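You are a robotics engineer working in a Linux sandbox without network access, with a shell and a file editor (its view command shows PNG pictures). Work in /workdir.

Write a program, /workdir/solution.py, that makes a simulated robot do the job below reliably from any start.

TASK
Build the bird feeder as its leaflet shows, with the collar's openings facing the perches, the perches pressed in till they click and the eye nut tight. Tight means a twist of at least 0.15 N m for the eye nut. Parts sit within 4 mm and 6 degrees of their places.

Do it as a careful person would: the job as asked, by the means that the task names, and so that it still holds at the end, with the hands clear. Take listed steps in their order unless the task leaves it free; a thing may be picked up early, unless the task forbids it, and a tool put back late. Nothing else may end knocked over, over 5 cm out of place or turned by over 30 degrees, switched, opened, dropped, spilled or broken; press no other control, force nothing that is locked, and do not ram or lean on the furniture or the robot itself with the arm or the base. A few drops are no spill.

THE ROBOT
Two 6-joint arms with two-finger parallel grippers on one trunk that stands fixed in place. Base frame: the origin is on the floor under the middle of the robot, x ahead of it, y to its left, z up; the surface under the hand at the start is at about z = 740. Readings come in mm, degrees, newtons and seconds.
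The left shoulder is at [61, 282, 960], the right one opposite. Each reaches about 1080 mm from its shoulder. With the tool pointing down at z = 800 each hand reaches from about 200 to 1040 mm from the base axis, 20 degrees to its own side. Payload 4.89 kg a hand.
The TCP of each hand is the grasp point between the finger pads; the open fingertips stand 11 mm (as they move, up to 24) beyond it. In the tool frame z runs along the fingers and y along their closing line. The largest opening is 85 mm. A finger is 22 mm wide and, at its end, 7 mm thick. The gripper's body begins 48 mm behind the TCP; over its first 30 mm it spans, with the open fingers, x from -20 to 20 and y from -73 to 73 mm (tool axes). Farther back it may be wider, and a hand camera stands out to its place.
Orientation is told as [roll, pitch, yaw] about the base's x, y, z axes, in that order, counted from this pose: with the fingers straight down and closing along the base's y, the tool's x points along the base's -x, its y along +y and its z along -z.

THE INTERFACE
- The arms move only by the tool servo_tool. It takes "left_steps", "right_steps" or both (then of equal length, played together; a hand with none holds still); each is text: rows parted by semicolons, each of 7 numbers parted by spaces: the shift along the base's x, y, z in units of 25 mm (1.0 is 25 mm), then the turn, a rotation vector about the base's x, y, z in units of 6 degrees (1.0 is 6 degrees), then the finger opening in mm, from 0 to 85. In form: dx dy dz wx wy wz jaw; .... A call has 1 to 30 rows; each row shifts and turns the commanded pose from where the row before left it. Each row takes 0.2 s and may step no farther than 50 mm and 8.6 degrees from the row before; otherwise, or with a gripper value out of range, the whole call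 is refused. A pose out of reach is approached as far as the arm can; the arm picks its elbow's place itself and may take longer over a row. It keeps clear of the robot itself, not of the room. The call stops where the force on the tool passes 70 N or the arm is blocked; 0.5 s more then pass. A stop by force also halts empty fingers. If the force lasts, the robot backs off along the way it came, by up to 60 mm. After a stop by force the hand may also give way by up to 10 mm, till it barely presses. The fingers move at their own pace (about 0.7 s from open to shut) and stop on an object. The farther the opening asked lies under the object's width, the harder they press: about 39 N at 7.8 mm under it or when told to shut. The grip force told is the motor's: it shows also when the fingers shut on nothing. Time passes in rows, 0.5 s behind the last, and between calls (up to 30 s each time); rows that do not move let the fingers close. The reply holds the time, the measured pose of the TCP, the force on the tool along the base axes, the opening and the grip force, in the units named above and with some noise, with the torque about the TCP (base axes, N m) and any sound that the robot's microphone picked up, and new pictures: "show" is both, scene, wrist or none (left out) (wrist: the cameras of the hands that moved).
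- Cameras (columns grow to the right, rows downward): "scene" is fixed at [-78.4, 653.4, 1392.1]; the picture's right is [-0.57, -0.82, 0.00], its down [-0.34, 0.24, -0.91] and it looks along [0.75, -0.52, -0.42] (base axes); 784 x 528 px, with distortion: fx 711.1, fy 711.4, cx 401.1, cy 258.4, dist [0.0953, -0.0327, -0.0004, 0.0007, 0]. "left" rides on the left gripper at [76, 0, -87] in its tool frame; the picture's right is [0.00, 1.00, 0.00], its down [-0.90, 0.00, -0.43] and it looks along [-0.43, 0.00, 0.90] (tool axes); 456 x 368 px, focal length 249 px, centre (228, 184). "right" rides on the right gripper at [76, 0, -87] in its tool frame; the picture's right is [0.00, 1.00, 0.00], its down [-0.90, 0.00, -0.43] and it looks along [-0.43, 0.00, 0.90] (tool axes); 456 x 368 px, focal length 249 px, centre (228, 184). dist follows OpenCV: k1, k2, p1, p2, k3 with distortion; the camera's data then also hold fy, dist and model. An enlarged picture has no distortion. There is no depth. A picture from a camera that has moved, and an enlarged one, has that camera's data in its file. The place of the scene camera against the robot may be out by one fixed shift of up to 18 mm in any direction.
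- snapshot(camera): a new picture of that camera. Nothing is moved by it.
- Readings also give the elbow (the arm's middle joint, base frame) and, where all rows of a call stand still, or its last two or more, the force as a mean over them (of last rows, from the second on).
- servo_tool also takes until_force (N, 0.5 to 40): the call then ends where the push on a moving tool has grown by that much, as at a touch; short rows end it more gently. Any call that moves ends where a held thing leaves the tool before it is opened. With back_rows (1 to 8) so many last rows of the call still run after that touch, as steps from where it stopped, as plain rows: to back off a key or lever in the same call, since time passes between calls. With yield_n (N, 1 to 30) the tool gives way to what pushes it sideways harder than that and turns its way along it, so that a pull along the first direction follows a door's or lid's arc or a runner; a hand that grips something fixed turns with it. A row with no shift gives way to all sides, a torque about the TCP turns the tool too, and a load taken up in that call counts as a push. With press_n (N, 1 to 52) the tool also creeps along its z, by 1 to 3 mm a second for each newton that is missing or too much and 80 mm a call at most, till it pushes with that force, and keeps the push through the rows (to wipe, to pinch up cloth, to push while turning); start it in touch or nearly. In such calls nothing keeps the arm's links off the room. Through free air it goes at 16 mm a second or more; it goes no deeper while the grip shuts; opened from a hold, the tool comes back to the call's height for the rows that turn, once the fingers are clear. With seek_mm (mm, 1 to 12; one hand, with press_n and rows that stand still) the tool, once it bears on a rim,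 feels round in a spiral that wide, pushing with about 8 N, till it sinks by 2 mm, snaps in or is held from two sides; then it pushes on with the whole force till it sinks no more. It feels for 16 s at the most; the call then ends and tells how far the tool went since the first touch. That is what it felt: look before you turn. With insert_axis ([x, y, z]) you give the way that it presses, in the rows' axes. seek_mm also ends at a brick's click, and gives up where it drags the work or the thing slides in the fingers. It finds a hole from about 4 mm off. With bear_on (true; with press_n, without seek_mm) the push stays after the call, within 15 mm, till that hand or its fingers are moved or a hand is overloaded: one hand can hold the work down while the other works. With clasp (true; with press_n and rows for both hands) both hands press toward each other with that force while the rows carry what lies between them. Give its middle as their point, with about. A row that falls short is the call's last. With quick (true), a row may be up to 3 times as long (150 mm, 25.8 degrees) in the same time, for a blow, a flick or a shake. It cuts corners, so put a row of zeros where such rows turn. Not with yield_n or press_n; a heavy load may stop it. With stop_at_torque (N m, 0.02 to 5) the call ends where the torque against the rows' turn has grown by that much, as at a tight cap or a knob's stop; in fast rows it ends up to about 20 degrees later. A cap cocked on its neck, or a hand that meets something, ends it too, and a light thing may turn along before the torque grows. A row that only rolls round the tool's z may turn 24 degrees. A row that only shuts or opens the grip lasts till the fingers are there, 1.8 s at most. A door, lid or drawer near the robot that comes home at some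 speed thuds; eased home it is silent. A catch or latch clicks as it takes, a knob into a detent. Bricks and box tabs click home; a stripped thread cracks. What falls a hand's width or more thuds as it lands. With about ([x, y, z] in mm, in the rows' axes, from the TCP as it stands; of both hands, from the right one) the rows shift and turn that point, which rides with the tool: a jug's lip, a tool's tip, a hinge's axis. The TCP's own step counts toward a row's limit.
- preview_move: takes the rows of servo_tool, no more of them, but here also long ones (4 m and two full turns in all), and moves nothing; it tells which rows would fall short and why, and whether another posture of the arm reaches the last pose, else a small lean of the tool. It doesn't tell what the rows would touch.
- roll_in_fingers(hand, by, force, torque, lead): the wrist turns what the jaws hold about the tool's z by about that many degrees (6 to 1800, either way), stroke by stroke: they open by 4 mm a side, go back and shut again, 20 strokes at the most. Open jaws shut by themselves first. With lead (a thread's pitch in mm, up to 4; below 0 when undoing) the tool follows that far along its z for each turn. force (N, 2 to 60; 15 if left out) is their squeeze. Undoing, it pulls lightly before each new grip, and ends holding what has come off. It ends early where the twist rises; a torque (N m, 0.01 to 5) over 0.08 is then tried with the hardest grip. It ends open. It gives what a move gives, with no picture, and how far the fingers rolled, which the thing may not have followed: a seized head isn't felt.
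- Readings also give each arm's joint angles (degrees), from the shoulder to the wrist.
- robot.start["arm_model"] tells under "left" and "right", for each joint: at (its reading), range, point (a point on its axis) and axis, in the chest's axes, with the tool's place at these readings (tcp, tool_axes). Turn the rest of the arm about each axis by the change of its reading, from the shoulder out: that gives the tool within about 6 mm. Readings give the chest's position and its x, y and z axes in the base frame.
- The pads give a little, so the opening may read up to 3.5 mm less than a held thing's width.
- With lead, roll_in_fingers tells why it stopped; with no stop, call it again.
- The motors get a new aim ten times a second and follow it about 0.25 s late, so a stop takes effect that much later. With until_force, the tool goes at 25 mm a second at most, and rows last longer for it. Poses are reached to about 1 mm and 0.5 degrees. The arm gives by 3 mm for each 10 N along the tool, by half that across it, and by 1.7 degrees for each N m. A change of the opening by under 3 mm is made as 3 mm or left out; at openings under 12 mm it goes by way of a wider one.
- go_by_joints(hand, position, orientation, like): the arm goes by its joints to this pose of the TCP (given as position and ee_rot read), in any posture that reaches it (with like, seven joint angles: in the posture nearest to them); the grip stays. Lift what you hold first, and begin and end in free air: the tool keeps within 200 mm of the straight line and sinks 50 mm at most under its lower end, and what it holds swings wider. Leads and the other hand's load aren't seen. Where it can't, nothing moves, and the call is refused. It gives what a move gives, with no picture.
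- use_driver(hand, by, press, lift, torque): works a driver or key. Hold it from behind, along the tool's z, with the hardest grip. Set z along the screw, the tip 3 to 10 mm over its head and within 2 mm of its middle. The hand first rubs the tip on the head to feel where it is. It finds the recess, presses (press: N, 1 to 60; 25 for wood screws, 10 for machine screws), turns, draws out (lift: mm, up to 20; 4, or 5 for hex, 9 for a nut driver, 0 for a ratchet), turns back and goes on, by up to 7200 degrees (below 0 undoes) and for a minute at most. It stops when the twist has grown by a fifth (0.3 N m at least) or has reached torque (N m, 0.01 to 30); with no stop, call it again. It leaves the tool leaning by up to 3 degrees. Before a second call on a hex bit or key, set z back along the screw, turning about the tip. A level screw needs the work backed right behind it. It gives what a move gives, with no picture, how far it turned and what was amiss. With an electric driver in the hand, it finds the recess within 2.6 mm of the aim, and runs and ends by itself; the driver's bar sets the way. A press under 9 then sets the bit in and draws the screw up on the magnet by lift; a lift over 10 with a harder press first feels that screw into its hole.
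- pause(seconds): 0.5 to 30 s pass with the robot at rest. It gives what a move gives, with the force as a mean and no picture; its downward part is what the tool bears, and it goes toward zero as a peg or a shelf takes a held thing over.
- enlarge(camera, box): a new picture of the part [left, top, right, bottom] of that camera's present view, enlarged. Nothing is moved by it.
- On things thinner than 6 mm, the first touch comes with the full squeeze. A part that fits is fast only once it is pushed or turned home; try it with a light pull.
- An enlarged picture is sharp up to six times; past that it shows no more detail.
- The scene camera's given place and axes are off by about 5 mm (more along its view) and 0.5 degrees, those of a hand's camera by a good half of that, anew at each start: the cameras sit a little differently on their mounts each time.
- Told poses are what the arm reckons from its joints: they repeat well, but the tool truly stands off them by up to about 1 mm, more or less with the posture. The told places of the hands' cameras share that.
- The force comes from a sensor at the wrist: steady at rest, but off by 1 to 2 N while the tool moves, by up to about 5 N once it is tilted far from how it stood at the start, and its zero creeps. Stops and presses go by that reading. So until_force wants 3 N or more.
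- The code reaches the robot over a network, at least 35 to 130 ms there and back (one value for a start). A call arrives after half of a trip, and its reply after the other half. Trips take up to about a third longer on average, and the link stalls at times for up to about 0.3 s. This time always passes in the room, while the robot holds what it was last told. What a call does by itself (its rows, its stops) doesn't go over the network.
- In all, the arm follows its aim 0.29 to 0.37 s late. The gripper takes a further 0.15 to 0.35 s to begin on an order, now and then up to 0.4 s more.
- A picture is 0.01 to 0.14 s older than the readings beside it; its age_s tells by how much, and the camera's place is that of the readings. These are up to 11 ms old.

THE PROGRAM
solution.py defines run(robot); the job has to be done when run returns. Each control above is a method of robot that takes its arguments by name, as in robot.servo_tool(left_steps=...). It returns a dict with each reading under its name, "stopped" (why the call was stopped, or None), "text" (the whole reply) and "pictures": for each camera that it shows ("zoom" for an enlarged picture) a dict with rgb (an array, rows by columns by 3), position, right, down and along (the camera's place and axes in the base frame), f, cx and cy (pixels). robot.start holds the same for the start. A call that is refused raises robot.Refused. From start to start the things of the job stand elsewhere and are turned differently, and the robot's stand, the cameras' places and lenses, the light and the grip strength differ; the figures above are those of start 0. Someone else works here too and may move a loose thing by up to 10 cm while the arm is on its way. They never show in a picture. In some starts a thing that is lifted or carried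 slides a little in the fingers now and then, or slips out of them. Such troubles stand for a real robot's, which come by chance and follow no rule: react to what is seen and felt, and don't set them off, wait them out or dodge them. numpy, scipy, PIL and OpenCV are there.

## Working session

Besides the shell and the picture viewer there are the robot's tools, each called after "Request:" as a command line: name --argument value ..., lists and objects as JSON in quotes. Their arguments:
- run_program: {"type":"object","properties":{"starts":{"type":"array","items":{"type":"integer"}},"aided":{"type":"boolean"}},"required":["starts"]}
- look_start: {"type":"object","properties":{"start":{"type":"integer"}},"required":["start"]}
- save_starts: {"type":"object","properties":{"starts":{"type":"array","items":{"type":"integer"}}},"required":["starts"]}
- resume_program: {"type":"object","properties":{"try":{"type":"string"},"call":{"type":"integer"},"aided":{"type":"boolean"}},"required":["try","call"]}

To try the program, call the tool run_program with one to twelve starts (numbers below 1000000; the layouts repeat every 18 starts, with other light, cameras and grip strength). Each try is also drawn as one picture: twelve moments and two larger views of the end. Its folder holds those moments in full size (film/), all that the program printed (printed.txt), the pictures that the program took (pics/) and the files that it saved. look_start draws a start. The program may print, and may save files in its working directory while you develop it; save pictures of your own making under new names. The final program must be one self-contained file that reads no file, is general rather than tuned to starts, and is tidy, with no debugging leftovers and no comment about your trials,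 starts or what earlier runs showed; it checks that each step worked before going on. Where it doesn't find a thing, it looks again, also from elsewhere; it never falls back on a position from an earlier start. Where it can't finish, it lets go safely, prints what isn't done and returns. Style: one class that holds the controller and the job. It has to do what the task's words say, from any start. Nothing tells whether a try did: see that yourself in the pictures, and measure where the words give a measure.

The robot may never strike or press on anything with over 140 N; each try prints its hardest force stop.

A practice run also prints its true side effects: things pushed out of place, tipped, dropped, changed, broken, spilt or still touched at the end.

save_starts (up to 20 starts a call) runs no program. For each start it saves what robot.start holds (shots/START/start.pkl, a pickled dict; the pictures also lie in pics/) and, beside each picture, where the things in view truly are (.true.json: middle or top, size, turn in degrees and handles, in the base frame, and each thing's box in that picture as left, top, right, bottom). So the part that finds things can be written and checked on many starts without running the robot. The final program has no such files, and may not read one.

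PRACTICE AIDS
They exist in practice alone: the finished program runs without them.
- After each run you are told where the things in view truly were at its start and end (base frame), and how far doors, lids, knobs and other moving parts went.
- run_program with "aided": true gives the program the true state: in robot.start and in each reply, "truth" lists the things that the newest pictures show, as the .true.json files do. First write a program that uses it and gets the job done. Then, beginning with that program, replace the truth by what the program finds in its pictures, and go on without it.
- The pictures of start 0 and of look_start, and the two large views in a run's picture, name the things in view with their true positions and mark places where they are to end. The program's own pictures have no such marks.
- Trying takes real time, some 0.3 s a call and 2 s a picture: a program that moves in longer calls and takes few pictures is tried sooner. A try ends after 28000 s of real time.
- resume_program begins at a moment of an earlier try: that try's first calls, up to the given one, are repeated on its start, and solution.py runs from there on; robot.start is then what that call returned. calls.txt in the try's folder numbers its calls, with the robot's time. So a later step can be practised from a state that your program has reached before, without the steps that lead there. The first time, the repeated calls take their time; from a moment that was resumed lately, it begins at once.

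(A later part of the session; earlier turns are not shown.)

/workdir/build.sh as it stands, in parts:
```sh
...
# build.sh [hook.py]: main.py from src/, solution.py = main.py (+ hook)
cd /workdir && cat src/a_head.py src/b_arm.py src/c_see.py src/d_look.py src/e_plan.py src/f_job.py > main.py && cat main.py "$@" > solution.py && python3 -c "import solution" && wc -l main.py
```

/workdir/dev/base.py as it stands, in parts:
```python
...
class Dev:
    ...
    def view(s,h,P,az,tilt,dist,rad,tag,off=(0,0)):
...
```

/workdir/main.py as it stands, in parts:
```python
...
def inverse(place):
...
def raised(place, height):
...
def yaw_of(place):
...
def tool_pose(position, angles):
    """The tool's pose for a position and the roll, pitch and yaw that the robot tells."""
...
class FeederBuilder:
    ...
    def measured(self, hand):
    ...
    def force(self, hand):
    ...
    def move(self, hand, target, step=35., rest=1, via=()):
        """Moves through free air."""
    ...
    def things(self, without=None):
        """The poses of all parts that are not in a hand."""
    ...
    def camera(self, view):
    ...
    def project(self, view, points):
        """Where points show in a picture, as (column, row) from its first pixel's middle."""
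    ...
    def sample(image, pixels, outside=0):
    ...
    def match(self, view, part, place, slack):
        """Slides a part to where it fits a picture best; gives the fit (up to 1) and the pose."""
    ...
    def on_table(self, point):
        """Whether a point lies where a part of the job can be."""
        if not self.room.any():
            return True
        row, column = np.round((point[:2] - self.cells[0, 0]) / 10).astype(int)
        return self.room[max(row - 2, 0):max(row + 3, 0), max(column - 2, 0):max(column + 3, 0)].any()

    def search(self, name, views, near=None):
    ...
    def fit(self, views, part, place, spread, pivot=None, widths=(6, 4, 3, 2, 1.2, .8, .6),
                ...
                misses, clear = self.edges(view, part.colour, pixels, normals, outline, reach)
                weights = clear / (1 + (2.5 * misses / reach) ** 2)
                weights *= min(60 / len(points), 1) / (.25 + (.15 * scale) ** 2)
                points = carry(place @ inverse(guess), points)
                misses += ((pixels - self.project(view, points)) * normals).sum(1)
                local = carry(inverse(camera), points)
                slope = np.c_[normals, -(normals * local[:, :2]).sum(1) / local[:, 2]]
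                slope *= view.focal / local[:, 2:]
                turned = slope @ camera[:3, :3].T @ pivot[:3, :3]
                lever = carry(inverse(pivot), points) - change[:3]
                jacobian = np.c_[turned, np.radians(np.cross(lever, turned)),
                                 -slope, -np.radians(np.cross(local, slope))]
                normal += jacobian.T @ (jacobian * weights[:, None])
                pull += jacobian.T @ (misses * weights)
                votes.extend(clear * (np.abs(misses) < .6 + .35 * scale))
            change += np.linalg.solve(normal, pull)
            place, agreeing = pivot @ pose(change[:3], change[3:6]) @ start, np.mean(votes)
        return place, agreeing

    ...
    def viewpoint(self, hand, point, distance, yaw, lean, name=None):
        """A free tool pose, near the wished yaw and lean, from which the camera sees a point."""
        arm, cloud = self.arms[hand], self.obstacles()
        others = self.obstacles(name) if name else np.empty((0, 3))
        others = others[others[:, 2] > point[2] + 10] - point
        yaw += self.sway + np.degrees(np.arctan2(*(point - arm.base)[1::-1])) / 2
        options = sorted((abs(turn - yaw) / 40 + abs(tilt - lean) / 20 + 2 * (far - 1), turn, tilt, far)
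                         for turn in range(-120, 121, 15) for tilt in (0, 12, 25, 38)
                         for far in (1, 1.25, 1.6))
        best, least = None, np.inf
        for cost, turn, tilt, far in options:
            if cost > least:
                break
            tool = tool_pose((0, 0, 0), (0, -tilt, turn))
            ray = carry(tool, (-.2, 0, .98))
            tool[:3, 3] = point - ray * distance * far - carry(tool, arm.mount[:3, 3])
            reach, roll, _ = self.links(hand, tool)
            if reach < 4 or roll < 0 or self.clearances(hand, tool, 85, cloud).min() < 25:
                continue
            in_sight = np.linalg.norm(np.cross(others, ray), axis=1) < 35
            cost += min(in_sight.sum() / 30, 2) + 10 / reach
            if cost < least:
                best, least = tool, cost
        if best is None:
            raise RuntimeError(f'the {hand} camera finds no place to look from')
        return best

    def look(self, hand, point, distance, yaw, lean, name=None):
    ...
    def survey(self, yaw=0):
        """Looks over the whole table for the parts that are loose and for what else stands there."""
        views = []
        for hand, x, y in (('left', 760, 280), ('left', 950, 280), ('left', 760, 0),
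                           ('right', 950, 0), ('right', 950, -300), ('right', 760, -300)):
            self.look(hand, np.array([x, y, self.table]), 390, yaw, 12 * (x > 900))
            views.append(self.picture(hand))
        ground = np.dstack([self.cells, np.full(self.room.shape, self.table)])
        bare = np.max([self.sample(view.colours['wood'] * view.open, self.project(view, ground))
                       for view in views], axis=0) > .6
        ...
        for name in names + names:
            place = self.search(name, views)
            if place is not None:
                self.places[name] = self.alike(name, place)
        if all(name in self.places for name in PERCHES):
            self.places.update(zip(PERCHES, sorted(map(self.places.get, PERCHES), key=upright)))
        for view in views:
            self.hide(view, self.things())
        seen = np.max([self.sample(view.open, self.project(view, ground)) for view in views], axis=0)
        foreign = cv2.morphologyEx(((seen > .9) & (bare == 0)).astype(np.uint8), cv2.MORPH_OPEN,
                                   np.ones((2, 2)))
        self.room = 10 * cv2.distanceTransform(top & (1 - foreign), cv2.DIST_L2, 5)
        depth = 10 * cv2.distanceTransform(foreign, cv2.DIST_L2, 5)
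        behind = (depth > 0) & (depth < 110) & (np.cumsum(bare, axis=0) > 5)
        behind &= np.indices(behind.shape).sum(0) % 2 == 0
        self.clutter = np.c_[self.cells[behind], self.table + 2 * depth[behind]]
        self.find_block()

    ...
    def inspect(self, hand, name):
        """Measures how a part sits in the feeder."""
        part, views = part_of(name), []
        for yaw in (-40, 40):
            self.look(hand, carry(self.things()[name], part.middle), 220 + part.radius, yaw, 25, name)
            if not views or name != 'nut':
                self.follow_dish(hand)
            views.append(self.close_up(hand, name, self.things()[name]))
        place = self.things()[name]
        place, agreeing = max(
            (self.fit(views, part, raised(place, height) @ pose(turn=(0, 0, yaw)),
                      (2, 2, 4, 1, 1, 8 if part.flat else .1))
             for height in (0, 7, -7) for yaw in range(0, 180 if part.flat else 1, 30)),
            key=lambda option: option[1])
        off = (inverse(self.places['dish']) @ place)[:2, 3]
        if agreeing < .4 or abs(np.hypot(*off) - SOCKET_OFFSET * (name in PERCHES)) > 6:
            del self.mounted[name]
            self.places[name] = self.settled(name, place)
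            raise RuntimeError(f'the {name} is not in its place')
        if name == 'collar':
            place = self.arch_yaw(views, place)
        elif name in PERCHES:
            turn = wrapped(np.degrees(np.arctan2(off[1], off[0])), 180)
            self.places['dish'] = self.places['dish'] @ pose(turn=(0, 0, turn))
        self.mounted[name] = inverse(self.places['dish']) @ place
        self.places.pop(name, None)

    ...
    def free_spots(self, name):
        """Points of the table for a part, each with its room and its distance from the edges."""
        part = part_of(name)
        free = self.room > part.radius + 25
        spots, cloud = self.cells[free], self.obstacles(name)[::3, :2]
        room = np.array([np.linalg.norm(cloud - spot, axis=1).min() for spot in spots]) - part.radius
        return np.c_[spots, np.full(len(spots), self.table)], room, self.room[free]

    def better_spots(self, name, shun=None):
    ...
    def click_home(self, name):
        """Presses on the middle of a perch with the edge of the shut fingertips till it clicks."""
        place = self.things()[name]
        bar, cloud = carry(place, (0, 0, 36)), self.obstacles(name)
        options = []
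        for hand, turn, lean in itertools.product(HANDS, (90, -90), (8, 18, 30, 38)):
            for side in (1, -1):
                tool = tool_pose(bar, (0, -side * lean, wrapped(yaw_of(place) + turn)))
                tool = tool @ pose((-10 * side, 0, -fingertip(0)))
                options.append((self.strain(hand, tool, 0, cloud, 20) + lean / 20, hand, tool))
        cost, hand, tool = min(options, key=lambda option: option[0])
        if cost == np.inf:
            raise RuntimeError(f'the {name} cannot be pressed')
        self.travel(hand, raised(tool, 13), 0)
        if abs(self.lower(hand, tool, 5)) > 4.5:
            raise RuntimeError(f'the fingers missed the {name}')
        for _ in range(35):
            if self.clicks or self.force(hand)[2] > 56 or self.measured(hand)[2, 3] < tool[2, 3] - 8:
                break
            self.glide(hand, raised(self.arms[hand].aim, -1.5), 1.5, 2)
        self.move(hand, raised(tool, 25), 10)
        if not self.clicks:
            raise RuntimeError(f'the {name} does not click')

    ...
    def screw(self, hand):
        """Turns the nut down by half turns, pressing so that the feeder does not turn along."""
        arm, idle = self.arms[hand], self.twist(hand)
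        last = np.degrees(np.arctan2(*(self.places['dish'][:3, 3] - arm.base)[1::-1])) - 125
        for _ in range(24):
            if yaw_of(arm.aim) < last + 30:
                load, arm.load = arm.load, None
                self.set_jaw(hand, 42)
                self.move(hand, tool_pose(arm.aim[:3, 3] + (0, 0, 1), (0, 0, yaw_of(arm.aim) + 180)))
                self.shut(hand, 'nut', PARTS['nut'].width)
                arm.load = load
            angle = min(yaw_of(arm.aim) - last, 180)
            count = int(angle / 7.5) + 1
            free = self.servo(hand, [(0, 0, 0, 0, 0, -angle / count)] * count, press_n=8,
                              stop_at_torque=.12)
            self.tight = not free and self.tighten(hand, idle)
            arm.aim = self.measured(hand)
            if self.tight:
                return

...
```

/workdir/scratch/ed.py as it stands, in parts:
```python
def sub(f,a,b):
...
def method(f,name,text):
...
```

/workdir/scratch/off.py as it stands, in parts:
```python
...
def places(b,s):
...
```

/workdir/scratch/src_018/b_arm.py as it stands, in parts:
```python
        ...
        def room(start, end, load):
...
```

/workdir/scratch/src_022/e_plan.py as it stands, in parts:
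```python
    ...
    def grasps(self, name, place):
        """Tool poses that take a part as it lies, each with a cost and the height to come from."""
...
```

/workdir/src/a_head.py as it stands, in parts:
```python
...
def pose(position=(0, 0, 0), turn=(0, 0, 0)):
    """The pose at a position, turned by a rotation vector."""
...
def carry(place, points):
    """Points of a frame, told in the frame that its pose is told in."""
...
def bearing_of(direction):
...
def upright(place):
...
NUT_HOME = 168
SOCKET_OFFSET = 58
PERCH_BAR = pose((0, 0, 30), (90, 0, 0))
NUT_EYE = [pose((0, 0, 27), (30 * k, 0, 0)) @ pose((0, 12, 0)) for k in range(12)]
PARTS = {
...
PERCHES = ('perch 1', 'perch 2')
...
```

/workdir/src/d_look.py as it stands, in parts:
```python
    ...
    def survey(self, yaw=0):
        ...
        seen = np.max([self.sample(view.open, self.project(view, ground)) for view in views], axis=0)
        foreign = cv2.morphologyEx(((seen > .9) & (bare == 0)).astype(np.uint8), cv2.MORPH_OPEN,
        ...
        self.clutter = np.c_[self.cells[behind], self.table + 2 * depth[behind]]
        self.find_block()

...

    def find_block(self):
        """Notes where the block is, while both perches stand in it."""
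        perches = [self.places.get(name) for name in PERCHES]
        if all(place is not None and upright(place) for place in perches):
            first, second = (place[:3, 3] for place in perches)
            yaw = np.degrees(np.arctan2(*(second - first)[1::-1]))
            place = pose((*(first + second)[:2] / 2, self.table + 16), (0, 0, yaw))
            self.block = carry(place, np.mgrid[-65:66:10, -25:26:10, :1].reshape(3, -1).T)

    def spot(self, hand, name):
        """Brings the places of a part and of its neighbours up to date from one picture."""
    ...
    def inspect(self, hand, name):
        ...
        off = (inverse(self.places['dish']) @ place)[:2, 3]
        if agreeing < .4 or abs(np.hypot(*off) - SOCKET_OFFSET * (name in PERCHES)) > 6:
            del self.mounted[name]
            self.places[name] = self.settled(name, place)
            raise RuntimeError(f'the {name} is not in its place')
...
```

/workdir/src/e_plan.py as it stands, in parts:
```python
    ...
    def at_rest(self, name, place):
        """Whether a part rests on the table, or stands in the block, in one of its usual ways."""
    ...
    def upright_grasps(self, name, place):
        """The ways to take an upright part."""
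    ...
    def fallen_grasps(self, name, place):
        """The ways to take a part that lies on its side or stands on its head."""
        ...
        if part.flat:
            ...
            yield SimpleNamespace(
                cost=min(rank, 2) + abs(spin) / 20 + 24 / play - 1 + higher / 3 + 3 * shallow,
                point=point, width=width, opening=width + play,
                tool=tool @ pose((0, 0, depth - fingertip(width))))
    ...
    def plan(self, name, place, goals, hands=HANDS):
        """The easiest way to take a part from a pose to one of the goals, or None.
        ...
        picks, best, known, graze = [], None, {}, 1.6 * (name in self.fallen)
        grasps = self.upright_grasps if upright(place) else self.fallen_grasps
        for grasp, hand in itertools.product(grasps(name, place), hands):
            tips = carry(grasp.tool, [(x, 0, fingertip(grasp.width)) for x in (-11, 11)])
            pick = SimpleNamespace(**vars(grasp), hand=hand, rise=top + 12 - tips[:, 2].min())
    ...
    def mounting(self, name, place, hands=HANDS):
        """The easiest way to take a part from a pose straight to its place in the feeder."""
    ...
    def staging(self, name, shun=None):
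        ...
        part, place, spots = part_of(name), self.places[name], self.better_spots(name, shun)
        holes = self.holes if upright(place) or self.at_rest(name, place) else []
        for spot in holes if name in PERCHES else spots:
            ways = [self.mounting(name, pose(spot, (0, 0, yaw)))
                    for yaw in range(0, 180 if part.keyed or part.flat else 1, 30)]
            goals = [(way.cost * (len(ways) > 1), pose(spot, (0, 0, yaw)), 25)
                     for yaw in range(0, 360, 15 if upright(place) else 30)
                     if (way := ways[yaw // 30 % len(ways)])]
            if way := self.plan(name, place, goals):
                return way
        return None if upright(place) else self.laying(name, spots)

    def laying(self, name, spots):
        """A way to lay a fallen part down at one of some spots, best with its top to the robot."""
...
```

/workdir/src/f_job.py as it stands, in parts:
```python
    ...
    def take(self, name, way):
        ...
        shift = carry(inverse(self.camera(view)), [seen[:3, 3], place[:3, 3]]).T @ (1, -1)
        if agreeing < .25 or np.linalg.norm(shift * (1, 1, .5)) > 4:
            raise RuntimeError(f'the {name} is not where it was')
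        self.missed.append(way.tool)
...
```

```bash
cd /workdir/scratch; python3 - <<'E'
from ed import *
method('src/d_look.py','find_block','''
    def find_block(self):
        """Notes where the block is, while both perches stand in it."""
        stems = [place[:3, 3] for name, place in self.places.items()
                 if name in PERCHES and upright(place)]
        if len(stems) == 2 and abs(np.linalg.norm(stems[1] - stems[0]) - BLOCK_PITCH) < 12:
            place = pose((*np.mean(stems, axis=0)[:2], self.table + 16),
                         (0, 0, bearing_of(stems[1] - stems[0])))
            self.block = carry(place, np.mgrid[-65:66:10, -25:26:10, :1].reshape(3, -1).T)
''')
sub('src/a_head.py',"SOCKET_OFFSET = 58\n","SOCKET_OFFSET = 58\nBLOCK_PITCH = 70\n")
sub('src/d_look.py',"""        if agreeing < .4 or abs(np.hypot(*off) - SOCKET_OFFSET * (name in PERCHES)) > 6:
            del self.mounted[name]
""","""        shown = max(self.match(view, part, place, 2)[0] for view in views)
        if (agreeing < .4 or shown < .15
                or abs(np.hypot(*off) - SOCKET_OFFSET * (name in PERCHES)) > 6):
            del self.mounted[name]
            self.fallen.add(name)
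""")
sub('src/f_job.py',"""        if agreeing < .25 or np.linalg.norm(shift * (1, 1, .5)) > 4:
""","""        if agreeing < .25 or np.linalg.norm(shift * (1, 1, .5)) > 4 + 8 * (name in self.fallen):
""")
sub('src/e_plan.py',"""        grasps = self.upright_grasps if upright(place) else self.fallen_grasps
        for grasp, hand in itertools.product(grasps(name, place), hands):
""","""        grasps = list(self.upright_grasps(name, place)) if upright(place) else []
        if not grasps or (name in PERCHES and name in self.fallen):
            grasps += self.fallen_grasps(name, place)
        for grasp, hand in itertools.product(grasps, hands):
""")
sub('src/e_plan.py',"""                cost=min(rank, 2) + abs(spin) / 20 + 24 / play - 1 + higher / 3 + 3 * shallow,
""","""                cost=(min(rank, 2) + abs(spin) / 20 + 24 / play - 1 + higher / 3 + 3 * shallow
                      + 6 * upright(place)),
""")
sub('src/e_plan.py',"""        holes = self.holes if upright(place) or self.at_rest(name, place) else []
""","""        holes, way = self.holes if upright(place) or self.at_rest(name, place) else [], None
""")
sub('src/e_plan.py',"""            ways = [self.mounting(name, pose(spot, (0, 0, yaw)))
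                    for yaw in range(0, 180 if part.keyed or part.flat else 1, 30)]
            goals = [(way.cost * (len(ways) > 1), pose(spot, (0, 0, yaw)), 25)
                     for yaw in range(0, 360, 15 if upright(place) else 30)
                     if (way := ways[yaw // 30 % len(ways)])]
            if way := self.plan(name, place, goals):
                return way
        return None if upright(place) else self.laying(name, spots)
""","""            sequels = [self.mounting(name, pose(spot, (0, 0, yaw)))
                       for yaw in range(0, 180 if part.keyed or part.flat else 1, 30)]
            goals = [(sequel.cost * (len(sequels) > 1), pose(spot, (0, 0, yaw)), 25)
                     for yaw in range(0, 360, 15 if upright(place) else 30)
                     if (sequel := sequels[yaw // 30 % len(sequels)])]
            if way := self.plan(name, place, goals):
                break
        if upright(place) or (way and (way.cost < 18 or name not in self.fallen)):
            return way
        return min(filter(None, (way, self.laying(name, spots))),
                   key=lambda option: option.cost, default=None)
""")
E
cd ..; ./build.sh; cd scratch; (python3 t_why.py 024_start66 112 perch_1 | tail -3 > o1.txt &  python3 t_why.py 024_start71 34 cone | tail -1 > o2.txt; wait); cat o1.txt o2.txt; cat t_plan.py
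```

```text
1783 main.py
  17.0 left (0, 0, 30) 75 [  0.  36. 111.] 11 [20.6 35.6 17. ] 2.0624740145981146
  17.0 right (0, 0, 30) 75 [  0.  36. 111.] 11 [20.6 35.6 17. ] 1.3025592023411652
('left', np.float64(8.607723723579419), (0, 0, 30), array([  0. , -36. , -69.2]), array([ 855.32, -131.3 ,  751.19]), np.float64(0.0), True) 2s
('left', np.float64(10.229085060811416), (0, 0, 6), array([-18.53,  -1.19,  64.44]), array([762.98, -50.  , 759.73]), np.float64(112.0), False) 1s
from off import *
import main
def fmt(way):
    return '%s[%.1f p(%d,%d)]'%(way.hand[0],way.cost,angles_of(way.tool)[2],-angles_of(way.tool)[1])
for s in ([int(a) for a in sys.argv[1:]] or range(18)):
    b=builder(s); b.places=places(b,s); b.find_block()
    top=((b.cells[...,0]>615)&(b.cells[...,0]<1080)&(b.cells[...,1]>-560)&(b.cells[...,1]<370)).astype(np.uint8)
    b.room=10*cv2.distanceTransform(top,cv2.DIST_L2,5)
    t=time.time(); out=[]
    if not b.can_finish(b.places['dish']):
        g=b.dish_goal()
        out.append('DISH d%.0f t%.0f ok%d'%(np.linalg.norm((g-b.places['dish'])[:2,3]),wrapped(yaw_of(g)-yaw_of(b.places['dish'])),b.can_finish(g))); b.places['dish']=g
    for n in ORDER:
        o=n+':'
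        for k in range(4):
            w=b.next_move(n)
            if not w: o+='FAIL'; break
            if w.final: o+=fmt(w); break
            o+='S'+fmt(w)+'d%.0f>'%np.linalg.norm((w.goal-b.places[n])[:2,3]); b.places[n]=w.goal
        if n=='nut' or not w or w.cost>5 or k: out.append(o)
        if w: b.mounted[n]=inverse(b.places['dish'])@w.goal
        del b.places[n]
    print(s,'%.0fs'%(time.time()-t),*out,flush=True)
```

```bash
cd /workdir/scratch; (python3 t_plan.py 0 1 2 3 4 5 6 7 8 > o1.txt & python3 t_plan.py 9 10 11 12 13 14 15 16 17 > o2.txt; wait); cat o1.txt o2.txt | cut -c1-200; cd ..; awk 'length>100{print FILENAME":"FNR": "length}' src/*; python3 -m pyflakes main.py 2>&1 | head; python3 -m pylint --version 2>&1 | head -1
```

```text
0 29s DISH d24 t0 ok1 nut:Sr[4.6 p(151,-19)]d206>Sr[4.8 p(0,36)]d22>r[2.1 p(29,0)]
1 4s perch 2:l[5.4 p(-76,37)] nut:Sr[4.0 p(72,36)]d144>r[1.1 p(0,0)]
2 6s DISH d13 t0 ok1 nut:Sr[4.9 p(-82,-44)]d55>r[1.6 p(29,0)]
3 7s DISH d58 t0 ok1 nut:Sr[4.1 p(3,36)]d109>r[1.5 p(29,0)]
4 6s DISH d23 t0 ok1 nut:Sr[4.9 p(53,36)]d16>r[1.6 p(29,0)]
5 3s nut:Sr[5.0 p(-75,-43)]d16>r[1.8 p(29,0)]
6 6s DISH d31 t0 ok1 nut:Sl[7.2 p(18,-44)]d121>r[2.1 p(59,0)]
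7 6s DISH d37 t0 ok1 collar:l[5.5 p(-75,43)] perch 2:l[5.4 p(-56,38)] nut:Sr[5.3 p(-104,-43)]d123>r[1.7 p(29,0)]
8 20s DISH d38 t0 ok1 nut:Sr[7.5 p(22,35)]d309>r[2.9 p(59,0)]
9 7s DISH d64 t0 ok1 nut:Sr[5.0 p(74,36)]d362>r[1.6 p(29,0)]
10 4s nut:Sr[4.3 p(53,36)]d277>r[1.3 p(29,0)]
11 8s DISH d23 t25 ok1 nut:Sl[4.8 p(-3,36)]d73>r[1.9 p(-29,0)]
12 4s nut:Sr[4.3 p(9,36)]d29>r[1.3 p(0,0)]
13 8s DISH d34 t-25 ok1 nut:Sr[4.7 p(21,35)]d88>r[1.7 p(0,0)]
14 6s DISH d65 t0 ok1 nut:Sr[4.8 p(-1,35)]d278>l[2.1 p(29,0)]
15 3s nut:Sr[5.2 p(106,-44)]d94>r[1.4 p(-29,0)]
16 7s DISH d15 t25 ok1 perch 2:l[5.5 p(-108,38)] nut:Sl[6.2 p(97,-44)]d330>r[1.6 p(29,0)]
17 3s nut:Sl[4.9 p(12,-44)]d79>r[1.4 p(59,0)]
src/c_see.py:185: 102
src/d_look.py:9: 104
src/d_look.py:34: 101
src/d_look.py:56: 101
src/d_look.py:264: 102
src/e_plan.py:145: 101
src/f_job.py:154: 101
src/f_job.py:172: 101
python3.13: No module named pyflakes
python3.13: No module named pylint
```

```bash
cd /workdir/scratch; python3 - <<'E'
from ed import *
sub('src/c_see.py',"""        row, column = np.round((point[:2] - self.cells[0, 0]) / 10).astype(int)
        return self.room[max(row - 2, 0):max(row + 3, 0), max(column - 2, 0):max(column + 3, 0)].any()
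""","""        cell = np.round((point[:2] - self.cells[0, 0]) / 10).astype(int)
        (top, left), (bottom, right) = np.maximum([cell - 2, cell + 3], 0)
        return self.room[top:bottom, left:right].any()
""")
sub('src/d_look.py',"""        options = sorted((abs(turn - yaw) / 40 + abs(tilt - lean) / 20 + 2 * (far - 1), turn, tilt, far)
                         for turn in range(-120, 121, 15) for tilt in (0, 12, 25, 38)
                         for far in (1, 1.25, 1.6))
""","""        options = sorted(
            (abs(turn - yaw) / 40 + abs(tilt - lean) / 20 + 2 * (far - 1), turn, tilt, far)
            for turn in range(-120, 121, 15) for tilt in (0, 12, 25, 38) for far in (1, 1.25, 1.6))
""")
sub('src/d_look.py',"Looks over the whole table for the parts that are loose and for what else stands there.","Looks over the whole table for the loose parts and for what else stands there.")
sub('src/d_look.py',"""        seen = np.max([self.sample(view.open, self.project(view, ground)) for view in views], axis=0)
""","""        seen = np.max([self.sample(view.open, self.project(view, ground)) for view in views], 0)
""")
sub('src/d_look.py',"""        for yaw in (-40, 40):
            self.look(hand, carry(self.things()[name], part.middle), 220 + part.radius, yaw, 25, name)
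""","""        for yaw in (-40, 40):
            middle = carry(self.things()[name], part.middle)
            self.look(hand, middle, 220 + part.radius, yaw, 25, name)
""")
sub('src/e_plan.py',"""        room = np.array([np.linalg.norm(cloud - spot, axis=1).min() for spot in spots]) - part.radius
        return np.c_[spots, np.full(len(spots), self.table)], room, self.room[free]
""","""        apart = np.array([np.linalg.norm(cloud - spot, axis=1).min() for spot in spots])
        return np.c_[spots, np.full(len(spots), self.table)], apart - part.radius, self.room[free]
""")
sub('src/f_job.py',"""            if self.clicks or self.force(hand)[2] > 56 or self.measured(hand)[2, 3] < tool[2, 3] - 8:
""","""            sunk = tool[2, 3] - self.measured(hand)[2, 3]
            if self.clicks or self.force(hand)[2] > 56 or sunk > 8:
""")
sub('src/f_job.py',"""                self.move(hand, tool_pose(arm.aim[:3, 3] + (0, 0, 1), (0, 0, yaw_of(arm.aim) + 180)))
""","""                back = tool_pose(arm.aim[:3, 3], (0, 0, yaw_of(arm.aim) + 180))
                self.move(hand, raised(back, 1))
""")
sub('src/c_see.py',"""                turned = slope @ camera[:3, :3].T @ pivot[:3, :3]
                lever = carry(inverse(pivot), points) - change[:3]
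                jacobian = np.c_[turned, np.radians(np.cross(lever, turned)),
""","""                sway = slope @ camera[:3, :3].T @ pivot[:3, :3]
                lever = carry(inverse(pivot), points) - change[:3]
                jacobian = np.c_[sway, np.radians(np.cross(lever, sway)),
""")
E
cd ..; awk 'length>100{print FILENAME":"FNR": "length}' src/*; ./build.sh dev/hook.py; python3 - <<'E'
import ast,sys
src=open('/workdir/main.py').read(); tree=ast.parse(src)
for f in ast.walk(tree):
    if isinstance(f,ast.FunctionDef):
        st={n.id for n in ast.walk(f) if isinstance(n,ast.Name) and isinstance(n.ctx,ast.Store)}|{a.arg for a in f.args.args}
        ld={n.id for n in ast.walk(f) if isinstance(n,ast.Name) and isinstance(n.ctx,ast.Load)}
        u=st-ld-{'_'}
        if u: print(f.name,u)
        import re
        if len(re.findall(r'\b%s\b'%f.name,src))<2: print('unused',f.name)
for n in tree.body:
    if isinstance(n,ast.Assign):
        k=n.targets[0].id
        if src.count(k)<2: print('unused',k)
E
mkdir -p scratch/src_025; cp src/* scratch/src_025/
```

```text
1787 main.py
unused __init__
```

Request:
run_program --starts '[200,201,202,203,204,205,206,207,208,209,210,211]' --aided false

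```text
start 200: the program ran to its end; ended at 805 s after 455 calls; force stops 0; side effects: none; picture: runs/025_start200/film.png
truly, at the start (base frame, mm): feeder dish middle [856.0, -78.0, 829.0], turned -50.0 degrees; seed cone middle [798.0, 95.0, 754.0], turned 32.0 degrees; port collar middle [688.0, 24.0, 760.0], turned -164.0 degrees; seed tube middle [1022.0, -116.0, 790.0], turned -91.0 degrees; tube top middle [995.0, 106.0, 747.0], turned -87.0 degrees; rain roof middle [834.0, -386.0, 758.0], turned 74.0 degrees; perch middle [760.0, 221.0, 764.0], turned -37.0 degrees; perch middle [816.0, 180.0, 764.0], turned -37.0 degrees; eye nut middle [714.0, -221.0, 749.0], turned 8.0 degrees; fountain top middle [775.0, -635.0, 750.0], turned 0.0 degrees; perch block middle [788.0, 200.0, 748.0], turned -127.0 degrees
truly, at the end (base frame, mm): feeder dish middle [850.0, -88.0, 829.0], turned -46.0 degrees; port collar middle [850.0, -88.0, 766.0], turned 140.0 degrees; seed tube middle [849.0, -88.0, 824.0], turned -86.0 degrees; tube top middle [849.0, -88.0, 873.0], turned -83.0 degrees; rain roof middle [849.0, -88.0, 889.0], turned 77.0 degrees; perch middle [890.0, -130.0, 768.0], turned -45.0 degrees; perch middle [810.0, -47.0, 768.0], turned -45.0 degrees; eye nut middle [851.0, -88.0, 929.0], turned 6.0 degrees
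                                                                                                                                                                                                                                                                                                                                                                                                                                                                                                                                                                                                                                                                                                                                                                                                                                                                                                                                                                                                                                                                                                                                                                                                                                                                                                                                                                                                                                                                                                                                                                                                                                                                                                                                                                                                                                                                                                                                                                                                                                                                                                                                                                                                                                                                                                                                                                                                                                                                                                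                                                                                                  .

start 201: the program ran to its end; ended at 824 s after 418 calls; force stops 0; side effects: none; picture: runs/025_start201/film.png
truly, at the start (base frame, mm): feeder dish middle [881.0, -103.0, 829.0], turned 121.0 degrees; seed cone middle [825.0, 60.0, 754.0], turned 33.0 degrees; port collar middle [697.0, 136.0, 760.0], turned 61.0 degrees; seed tube middle [723.0, -45.0, 790.0], turned 155.0 degrees; tube top middle [968.0, 101.0, 747.0], turned 4.0 degrees; rain roof middle [764.0, -335.0, 758.0], turned -61.0 degrees; perch middle [799.0, 154.0, 764.0], turned -6.0 degrees; perch middle [868.0, 147.0, 764.0], turned -6.0 degrees; eye nut middle [667.0, -203.0, 748.0], turned -87.0 degrees; perch block middle [833.0, 150.0, 748.0], turned -96.0 degrees
truly, at the end (base frame, mm): feeder dish middle [869.0, -158.0, 829.0], turned 120.0 degrees; seed cone middle [868.0, -158.0, 760.0], turned 27.0 degrees; port collar middle [868.0, -157.0, 766.0], turned 122.0 degrees; seed tube middle [868.0, -157.0, 824.0], turned 154.0 degrees; tube top middle [868.0, -158.0, 873.0], turned 3.0 degrees; rain roof middle [868.0, -158.0, 889.0], turned -69.0 degrees; perch middle [840.0, -108.0, 768.0], turned -60.0 degrees; perch middle [898.0, -208.0, 768.0], turned -59.0 degrees; eye nut middle [868.0, -158.0, 929.0], turned -177.0 degrees
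                                                                                                                                                                                                                                                                                                                                                                                                                                                                                                                                                                                                                                                                                                                                                                                                                                                                                                                                                                                                                                                                                                                                                                                                                                                                                                                                                                                                                                                                                                                                                                                                                                                                                                                                                                                                                                                                                                                                                                                                                                                                                                                                                                                                                                                                                                                                                                                                                                                                                                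                                                                                                  .

start 202: the program ran to its end; ended at 783 s after 381 calls; force stops 0; side effects: none; picture: runs/025_start202/film.png
truly, at the start (base frame, mm): feeder dish middle [882.0, -114.0, 829.0], turned 22.0 degrees; seed cone middle [778.0, 136.0, 754.0], turned -111.0 degrees; port collar middle [697.0, 26.0, 760.0], turned -103.0 degrees; seed tube middle [949.0, -299.0, 790.0], turned 164.0 degrees; tube top middle [692.0, 161.0, 747.0], turned 22.0 degrees; rain roof middle [780.0, -494.0, 758.0], turned 12.0 degrees; perch middle [795.0, 48.0, 764.0], turned 5.0 degrees; perch middle [865.0, 54.0, 764.0], turned 5.0 degrees; eye nut middle [768.0, -283.0, 749.0], turned -37.0 degrees; perch block middle [830.0, 51.0, 748.0], turned -85.0 degrees
truly, at the end (base frame, mm): feeder dish middle [859.0, -118.0, 829.0], turned 20.0 degrees; seed cone middle [860.0, -118.0, 760.0], turned -115.0 degrees; port collar middle [860.0, -118.0, 766.0], turned -159.0 degrees; seed tube middle [860.0, -118.0, 824.0], turned 163.0 degrees; rain roof middle [859.0, -118.0, 889.0], turned 12.0 degrees; perch middle [805.0, -138.0, 768.0], turned 21.0 degrees; perch middle [914.0, -98.0, 768.0], turned 19.0 degrees; eye nut middle [860.0, -118.0, 929.0], turned -20.0 degrees
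                                                                                                                                                                                                                                                                                                                                                                                                                                                                                                                                                                                                                                                                                                                                                                                                                                                                                                                                                                                                                                                                                                                                                                                                                                                                                                                                                                                                                                                                                                                                                                                                                                                                                                                                                                                                                                                                                                                                                                                                                                                                                                                                                                                                                                                                                                                                                                                                                                                                                                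                                                                                                  .

start 203: the program ran to its end; ended at 989 s after 512 calls; force stops 0; side effects: none; picture: runs/025_start203/film.png
truly, at the start (base frame, mm): feeder dish middle [855.0, -90.0, 829.0], turned -90.0 degrees; seed cone middle [697.0, 37.0, 754.0], turned -18.0 degrees; port collar middle [884.0, 96.0, 760.0], turned 22.0 degrees; seed tube middle [989.0, -202.0, 790.0], turned -135.0 degrees; tube top middle [979.0, 88.0, 747.0], turned -77.0 degrees; rain roof middle [887.0, -343.0, 758.0], turned 43.0 degrees; perch middle [857.0, 195.0, 764.0], turned 8.0 degrees; perch middle [926.0, 204.0, 764.0], turned 8.0 degrees; eye nut middle [769.0, -251.0, 749.0], turned 15.0 degrees
truly, at the end (base frame, mm): feeder dish middle [854.0, -87.0, 829.0], turned -91.0 degrees; seed cone middle [853.0, -86.0, 760.0], turned -19.0 degrees; port collar middle [853.0, -86.0, 766.0], turned 89.0 degrees; seed tube middle [853.0, -86.0, 824.0], turned -136.0 degrees; tube top middle [853.0, -86.0, 873.0], turned -78.0 degrees; rain roof middle [853.0, -85.0, 889.0], turned 36.0 degrees; perch middle [855.0, -29.0, 768.0], turned 89.0 degrees; perch middle [853.0, -145.0, 768.0], turned 89.0 degrees; eye nut middle [854.0, -87.0, 929.0], turned -1.0 degrees
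                                                                                                                                                                                                                                                                                                                                                                                                                                                                                                                                                                                                                                                                                                                                                                                                                                                                                                                                                                                                                                                                                                                                                                                                                                                                                                                                                                                                                                                                                                                                                                                                                                                                                                                                                                                                                                                                                                                                                                                                                                                                                                                                                                                                                                                                                                                                                                                                                                                                                                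                                                                                                  .

start 204: the program ran to its end; ended at 741 s after 377 calls; force stops 0; side effects: none; picture: runs/025_start204/film.png
truly, at the start (base frame, mm): feeder dish middle [890.0, -116.0, 829.0], turned -102.0 degrees; seed cone middle [753.0, -166.0, 754.0], turned 139.0 degrees; port collar middle [721.0, -48.0, 760.0], turned -110.0 degrees; seed tube middle [874.0, -269.0, 790.0], turned -96.0 degrees; tube top middle [650.0, 52.0, 747.0], turned -56.0 degrees; rain roof middle [740.0, -367.0, 758.0], turned -101.0 degrees; perch middle [727.0, 151.0, 764.0], turned 16.0 degrees; perch middle [794.0, 171.0, 764.0], turned 16.0 degrees; eye nut middle [737.0, 66.0, 749.0], turned 108.0 degrees; perch block middle [760.0, 161.0, 748.0], turned -74.0 degrees
truly, at the end (base frame, mm): feeder dish middle [871.0, -140.0, 829.0], turned -104.0 degrees; seed cone middle [872.0, -140.0, 760.0], turned 140.0 degrees; port collar middle [871.0, -140.0, 766.0], turned -104.0 degrees; seed tube middle [871.0, -140.0, 824.0], turned -98.0 degrees; rain roof middle [871.0, -140.0, 889.0], turned -105.0 degrees; perch middle [857.0, -196.0, 768.0], turned 77.0 degrees; perch middle [885.0, -83.0, 768.0], turned 76.0 degrees; eye nut middle [872.0, -140.0, 929.0], turned 11.0 degrees
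                                                                                                                                                                                                                                                                                                                                                                                                                                                                                                                                                                                                                                                                                                                                                                                                                                                                                                                                                                                                                                                                                                                                                                                                                                                                                                                                                                                                                                                                                                                                                                                                                                                                                                                                                                                                                                                                                                                                                                                                                                                                                                                                                                                                                                                                                                                                                                                                                                                                                                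                                                                                                  .

start 205: the program ran to its end; ended at 911 s after 465 calls; force stops 0; side effects: none; picture: runs/025_start205/film.png
truly, at the start (base frame, mm): feeder dish middle [916.0, -180.0, 829.0], turned 163.0 degrees; seed cone middle [692.0, -47.0, 754.0], turned 120.0 degrees; port collar middle [1006.0, 104.0, 760.0], turned 155.0 degrees; seed tube middle [754.0, -145.0, 790.0], turned 5.0 degrees; tube top middle [698.0, 101.0, 747.0], turned -105.0 degrees; rain roof middle [785.0, -375.0, 758.0], turned 60.0 degrees; perch middle [793.0, 22.0, 764.0], turned 33.0 degrees; perch middle [852.0, 59.0, 764.0], turned 33.0 degrees; eye nut middle [928.0, -349.0, 749.0], turned -14.0 degrees; perch block middle [822.0, 41.0, 748.0], turned -57.0 degrees; fountain top middle [775.0, -685.0, 750.0], turned 0.0 degrees
truly, at the end (base frame, mm): feeder dish middle [882.0, -171.0, 829.0], turned 161.0 degrees; seed cone middle [882.0, -170.0, 760.0], turned 135.0 degrees; port collar middle [881.0, -170.0, 766.0], turned 161.0 degrees; seed tube middle [881.0, -170.0, 824.0], turned 4.0 degrees; rain roof middle [881.0, -171.0, 889.0], turned 68.0 degrees; perch middle [937.0, -190.0, 768.0], turned -20.0 degrees; perch middle [827.0, -152.0, 768.0], turned -19.0 degrees; eye nut middle [882.0, -171.0, 929.0], turned 1.0 degrees
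                                                                                                                                                                                                                                                                                                                                                                                                                                                                                                                                                                                                                                                                                                                                                                                                                                                                                                                                                                                                                                                                                                                                                                                                                                                                                                                                                                                                                                                                                                                                                                                                                                                                                                                                                                                                                                                                                                                                                                                                                                                                                                                                                                                                                                                                                                                                                                                                                                                                                                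                                                                                                  .

start 206: the program ran to its end; ended at 952 s after 520 calls; force stops 0; side effects: none; picture: runs/025_start206/film.png
truly, at the start (base frame, mm): feeder dish middle [832.0, -51.0, 829.0], turned -77.0 degrees; seed cone middle [908.0, 111.0, 754.0], turned 141.0 degrees; port collar middle [876.0, -207.0, 760.0], turned -17.0 degrees; seed tube middle [968.0, -255.0, 790.0], turned 66.0 degrees; tube top middle [678.0, -117.0, 747.0], turned -46.0 degrees; rain roof middle [774.0, -330.0, 758.0], turned -100.0 degrees; perch middle [769.0, 203.0, 764.0], turned 34.0 degrees; perch middle [827.0, 242.0, 764.0], turned 34.0 degrees; eye nut middle [994.0, -71.0, 749.0], turned -68.0 degrees; perch block middle [798.0, 222.0, 748.0], turned -56.0 degrees
truly, at the end (base frame, mm): feeder dish middle [811.0, -21.0, 829.0], turned -77.0 degrees; seed cone middle [811.0, -21.0, 760.0], turned -113.0 degrees; port collar middle [811.0, -21.0, 766.0], turned -79.0 degrees; seed tube middle [811.0, -21.0, 824.0], turned 66.0 degrees; rain roof middle [812.0, -21.0, 889.0], turned -98.0 degrees; perch middle [823.0, -77.0, 768.0], turned 100.0 degrees; perch middle [798.0, 36.0, 768.0], turned 103.0 degrees; eye nut middle [1071.0, -62.0, 749.0], turned -114.0 degrees
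                                                                                                                                                                                                                                                                                                                                                                                                                                                                                                                                                                                                                                                                                                                                                                                                                                                                                                                                                                                                                                                                                                                                                                                                                                                                                                                                                                                                                                                                                                                                                                                                                                                                                                                                                                                                                                                                                                                                                                                                                                                                                                                                                                                                                                                                                                                                                                                                                                                                                                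                                                                                                  .

start 207: the program ran to its end; ended at 679 s after 365 calls; force stops 0; side effects: none; picture: runs/025_start207/film.png
truly, at the start (base frame, mm): feeder dish middle [907.0, -77.0, 829.0], turned -89.0 degrees; seed cone middle [787.0, 319.0, 754.0], turned -29.0 degrees; port collar middle [891.0, 78.0, 760.0], turned -42.0 degrees; seed tube middle [928.0, -249.0, 790.0], turned 24.0 degrees; tube top middle [729.0, -52.0, 747.0], turned -69.0 degrees; rain roof middle [749.0, -275.0, 758.0], turned -9.0 degrees; perch middle [712.0, 168.0, 764.0], turned 3.0 degrees; perch middle [782.0, 172.0, 764.0], turned 3.0 degrees; eye nut middle [801.0, 79.0, 749.0], turned -15.0 degrees; perch block middle [747.0, 170.0, 748.0], turned -87.0 degrees
truly, at the end (base frame, mm): feeder dish middle [863.0, -116.0, 829.0], turned -89.0 degrees; seed cone middle [862.0, -116.0, 760.0], turned -27.0 degrees; port collar middle [863.0, -117.0, 766.0], turned -90.0 degrees; seed tube middle [863.0, -116.0, 824.0], turned 23.0 degrees; tube top middle [863.0, -116.0, 873.0], turned -70.0 degrees; rain roof middle [863.0, -116.0, 889.0], turned -9.0 degrees; perch middle [862.0, -58.0, 768.0], turned -90.0 degrees; perch middle [863.0, -174.0, 768.0], turned -89.0 degrees; eye nut middle [863.0, -116.0, 929.0], turned -16.0 degrees
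                                                                                                                                                                                                                                                                                                                                                                                                                                                                                                                                                                                                                                                                                                                                                                                                                                                                                                                                                                                                                                                                                                                                                                                                                                                                                                                                                                                                                                                                                                                                                                                                                                                                                                                                                                                                                                                                                                                                                                                                                                                                                                                                                                                                                                                                                                                                                                                                                                                                                                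                                                                                                  .

start 208: the program ran to its end; ended at 758 s after 378 calls; force stops 0; side effects: none; picture: runs/025_start208/film.png
truly, at the start (base frame, mm): feeder dish middle [825.0, -85.0, 829.0], turned 2.0 degrees; seed cone middle [818.0, 37.0, 754.0], turned 92.0 degrees; port collar middle [730.0, -223.0, 760.0], turned -97.0 degrees; seed tube middle [968.0, -251.0, 790.0], turned -159.0 degrees; tube top middle [942.0, 56.0, 747.0], turned -176.0 degrees; rain roof middle [780.0, -372.0, 758.0], turned 90.0 degrees; perch middle [745.0, 172.0, 764.0], turned 15.0 degrees; perch middle [813.0, 190.0, 764.0], turned 15.0 degrees; eye nut middle [659.0, 0.0, 749.0], turned -36.0 degrees; perch block middle [779.0, 181.0, 748.0], turned -75.0 degrees
truly, at the end (base frame, mm): feeder dish middle [825.0, -86.0, 829.0], turned 1.0 degrees; seed cone middle [826.0, -87.0, 760.0], turned 89.0 degrees; port collar middle [825.0, -86.0, 766.0], turned 178.0 degrees; seed tube middle [826.0, -86.0, 824.0], turned -161.0 degrees; tube top middle [825.0, -86.0, 873.0], turned -177.0 degrees; rain roof middle [825.0, -85.0, 889.0], turned 89.0 degrees; perch middle [883.0, -84.0, 768.0], turned 2.0 degrees; perch middle [767.0, -87.0, 768.0], turned 2.0 degrees; eye nut middle [826.0, -86.0, 929.0], turned -47.0 degrees
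                                                                                                                                                                                                                                                                                                                                                                                                                                                                                                                                                                                                                                                                                                                                                                                                                                                                                                                                                                                                                                                                                                                                                                                                                                                                                                                                                                                                                                                                                                                                                                                                                                                                                                                                                                                                                                                                                                                                                                                                                                                                                                                                                                                                                                                                                                                                                                                                                                                                                                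                                                                                                  .

start 209: the program ran to its end; ended at 758 s after 382 calls; force stops 0; side effects: none; picture: runs/025_start209/film.png
truly, at the start (base frame, mm): feeder dish middle [880.0, -108.0, 829.0], turned -4.0 degrees; seed cone middle [771.0, 254.0, 754.0], turned -105.0 degrees; port collar middle [733.0, -80.0, 760.0], turned -33.0 degrees; seed tube middle [1040.0, -272.0, 790.0], turned -109.0 degrees; tube top middle [698.0, 157.0, 747.0], turned 171.0 degrees; rain roof middle [805.0, -385.0, 758.0], turned -122.0 degrees; perch middle [848.0, 73.0, 764.0], turned 15.0 degrees; perch middle [915.0, 91.0, 764.0], turned 15.0 degrees; eye nut middle [720.0, 31.0, 749.0], turned -93.0 degrees; perch block middle [881.0, 82.0, 748.0], turned -75.0 degrees
truly, at the end (base frame, mm): feeder dish middle [861.0, -120.0, 829.0], turned 23.0 degrees; port collar middle [860.0, -120.0, 766.0], turned 24.0 degrees; seed tube middle [860.0, -119.0, 824.0], turned -109.0 degrees; rain roof middle [860.0, -119.0, 889.0], turned -121.0 degrees; perch middle [807.0, -143.0, 768.0], turned 23.0 degrees; perch middle [914.0, -98.0, 768.0], turned 21.0 degrees; eye nut middle [860.0, -120.0, 929.0], turned -177.0 degrees
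                                                                                                                                                                                                                                                                                                                                                                                                                                                                                                                                                                                                                                                                                                                                                                                                                                                                                                                                                                                                                                                                                                                                                                                                                                                                                                                                                                                                                                                                                                                                                                                                                                                                                                                                                                                                                                                                                                                                                                                                                                                                                                                                                                                                                                                                                                                                                                                                                                                                                                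                                                                                                  .

start 210: the program ran to its end; ended at 714 s after 364 calls; force stops 0; side effects: none; picture: runs/025_start210/film.png
truly, at the start (base frame, mm): feeder dish middle [855.0, -190.0, 829.0], turned -90.0 degrees; seed cone middle [685.0, -371.0, 754.0], turned -125.0 degrees; port collar middle [995.0, 17.0, 760.0], turned 65.0 degrees; seed tube middle [709.0, -195.0, 790.0], turned 164.0 degrees; tube top middle [873.0, -33.0, 747.0], turned -118.0 degrees; rain roof middle [875.0, -407.0, 758.0], turned 73.0 degrees; perch middle [798.0, 94.0, 764.0], turned -30.0 degrees; perch middle [859.0, 59.0, 764.0], turned -30.0 degrees; eye nut middle [723.0, -54.0, 749.0], turned -81.0 degrees; perch block middle [829.0, 77.0, 748.0], turned -120.0 degrees
truly, at the end (base frame, mm): feeder dish middle [856.0, -189.0, 829.0], turned -91.0 degrees; seed cone middle [858.0, -189.0, 760.0], turned -126.0 degrees; port collar middle [857.0, -189.0, 766.0], turned 88.0 degrees; seed tube middle [858.0, -189.0, 824.0], turned 163.0 degrees; tube top middle [857.0, -189.0, 873.0], turned -119.0 degrees; rain roof middle [858.0, -188.0, 889.0], turned 66.0 degrees; perch middle [855.0, -247.0, 768.0], turned -91.0 degrees; perch middle [858.0, -131.0, 768.0], turned -91.0 degrees; eye nut middle [857.0, -189.0, 929.0], turned -32.0 degrees
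                                                                                                                                                                                                                                                                                                                                                                                                                                                                                                                                                                                                                                                                                                                                                                                                                                                                                                                                                                                                                                                                                                                                                                                                                                                                                                                                                                                                                                                                                                                                                                                                                                                                                                                                                                                                                                                                                                                                                                                                                                                                                                                                                                                                                                                                                                                                                                                                                                                                                                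                                                                                                  .

start 211: the program ran to its end; ended at 755 s after 376 calls; force stops 0; side effects: none; picture: runs/025_start211/film.png
truly, at the start (base frame, mm): feeder dish middle [892.0, -108.0, 829.0], turned -105.0 degrees; seed cone middle [859.0, 234.0, 754.0], turned -155.0 degrees; port collar middle [709.0, -121.0, 760.0], turned -65.0 degrees; seed tube middle [747.0, -211.0, 790.0], turned 91.0 degrees; tube top middle [881.0, 94.0, 747.0], turned 145.0 degrees; rain roof middle [922.0, -397.0, 758.0], turned 117.0 degrees; perch middle [716.0, 153.0, 764.0], turned -22.0 degrees; perch middle [781.0, 127.0, 764.0], turned -22.0 degrees; eye nut middle [676.0, 37.0, 749.0], turned -69.0 degrees; perch block middle [748.0, 140.0, 748.0], turned -112.0 degrees
truly, at the end (base frame, mm): feeder dish middle [859.0, -120.0, 829.0], turned -136.0 degrees; seed cone middle [859.0, -119.0, 760.0], turned -159.0 degrees; port collar middle [859.0, -119.0, 766.0], turned -136.0 degrees; seed tube middle [859.0, -119.0, 824.0], turned 85.0 degrees; rain roof middle [858.0, -120.0, 889.0], turned 106.0 degrees; perch middle [818.0, -160.0, 768.0], turned 44.0 degrees; perch middle [901.0, -80.0, 768.0], turned -135.0 degrees; eye nut middle [859.0, -120.0, 929.0], turned -172.0 degrees
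                                                                                                                                                                                                                                                                                                                                                                                                                                                                                                                                                                                                                                                                                                                                                                                                                                                                                                                                                                                                                                                                                                                                                                                                                                                                                                                                                                                                                                                                                                                                                                                                                                                                                                                                                                                                                                                                                                                                                                                                                                                                                                                                                                                                                                                                                                                                                                                                                                                                                                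                                                                                                  .
```

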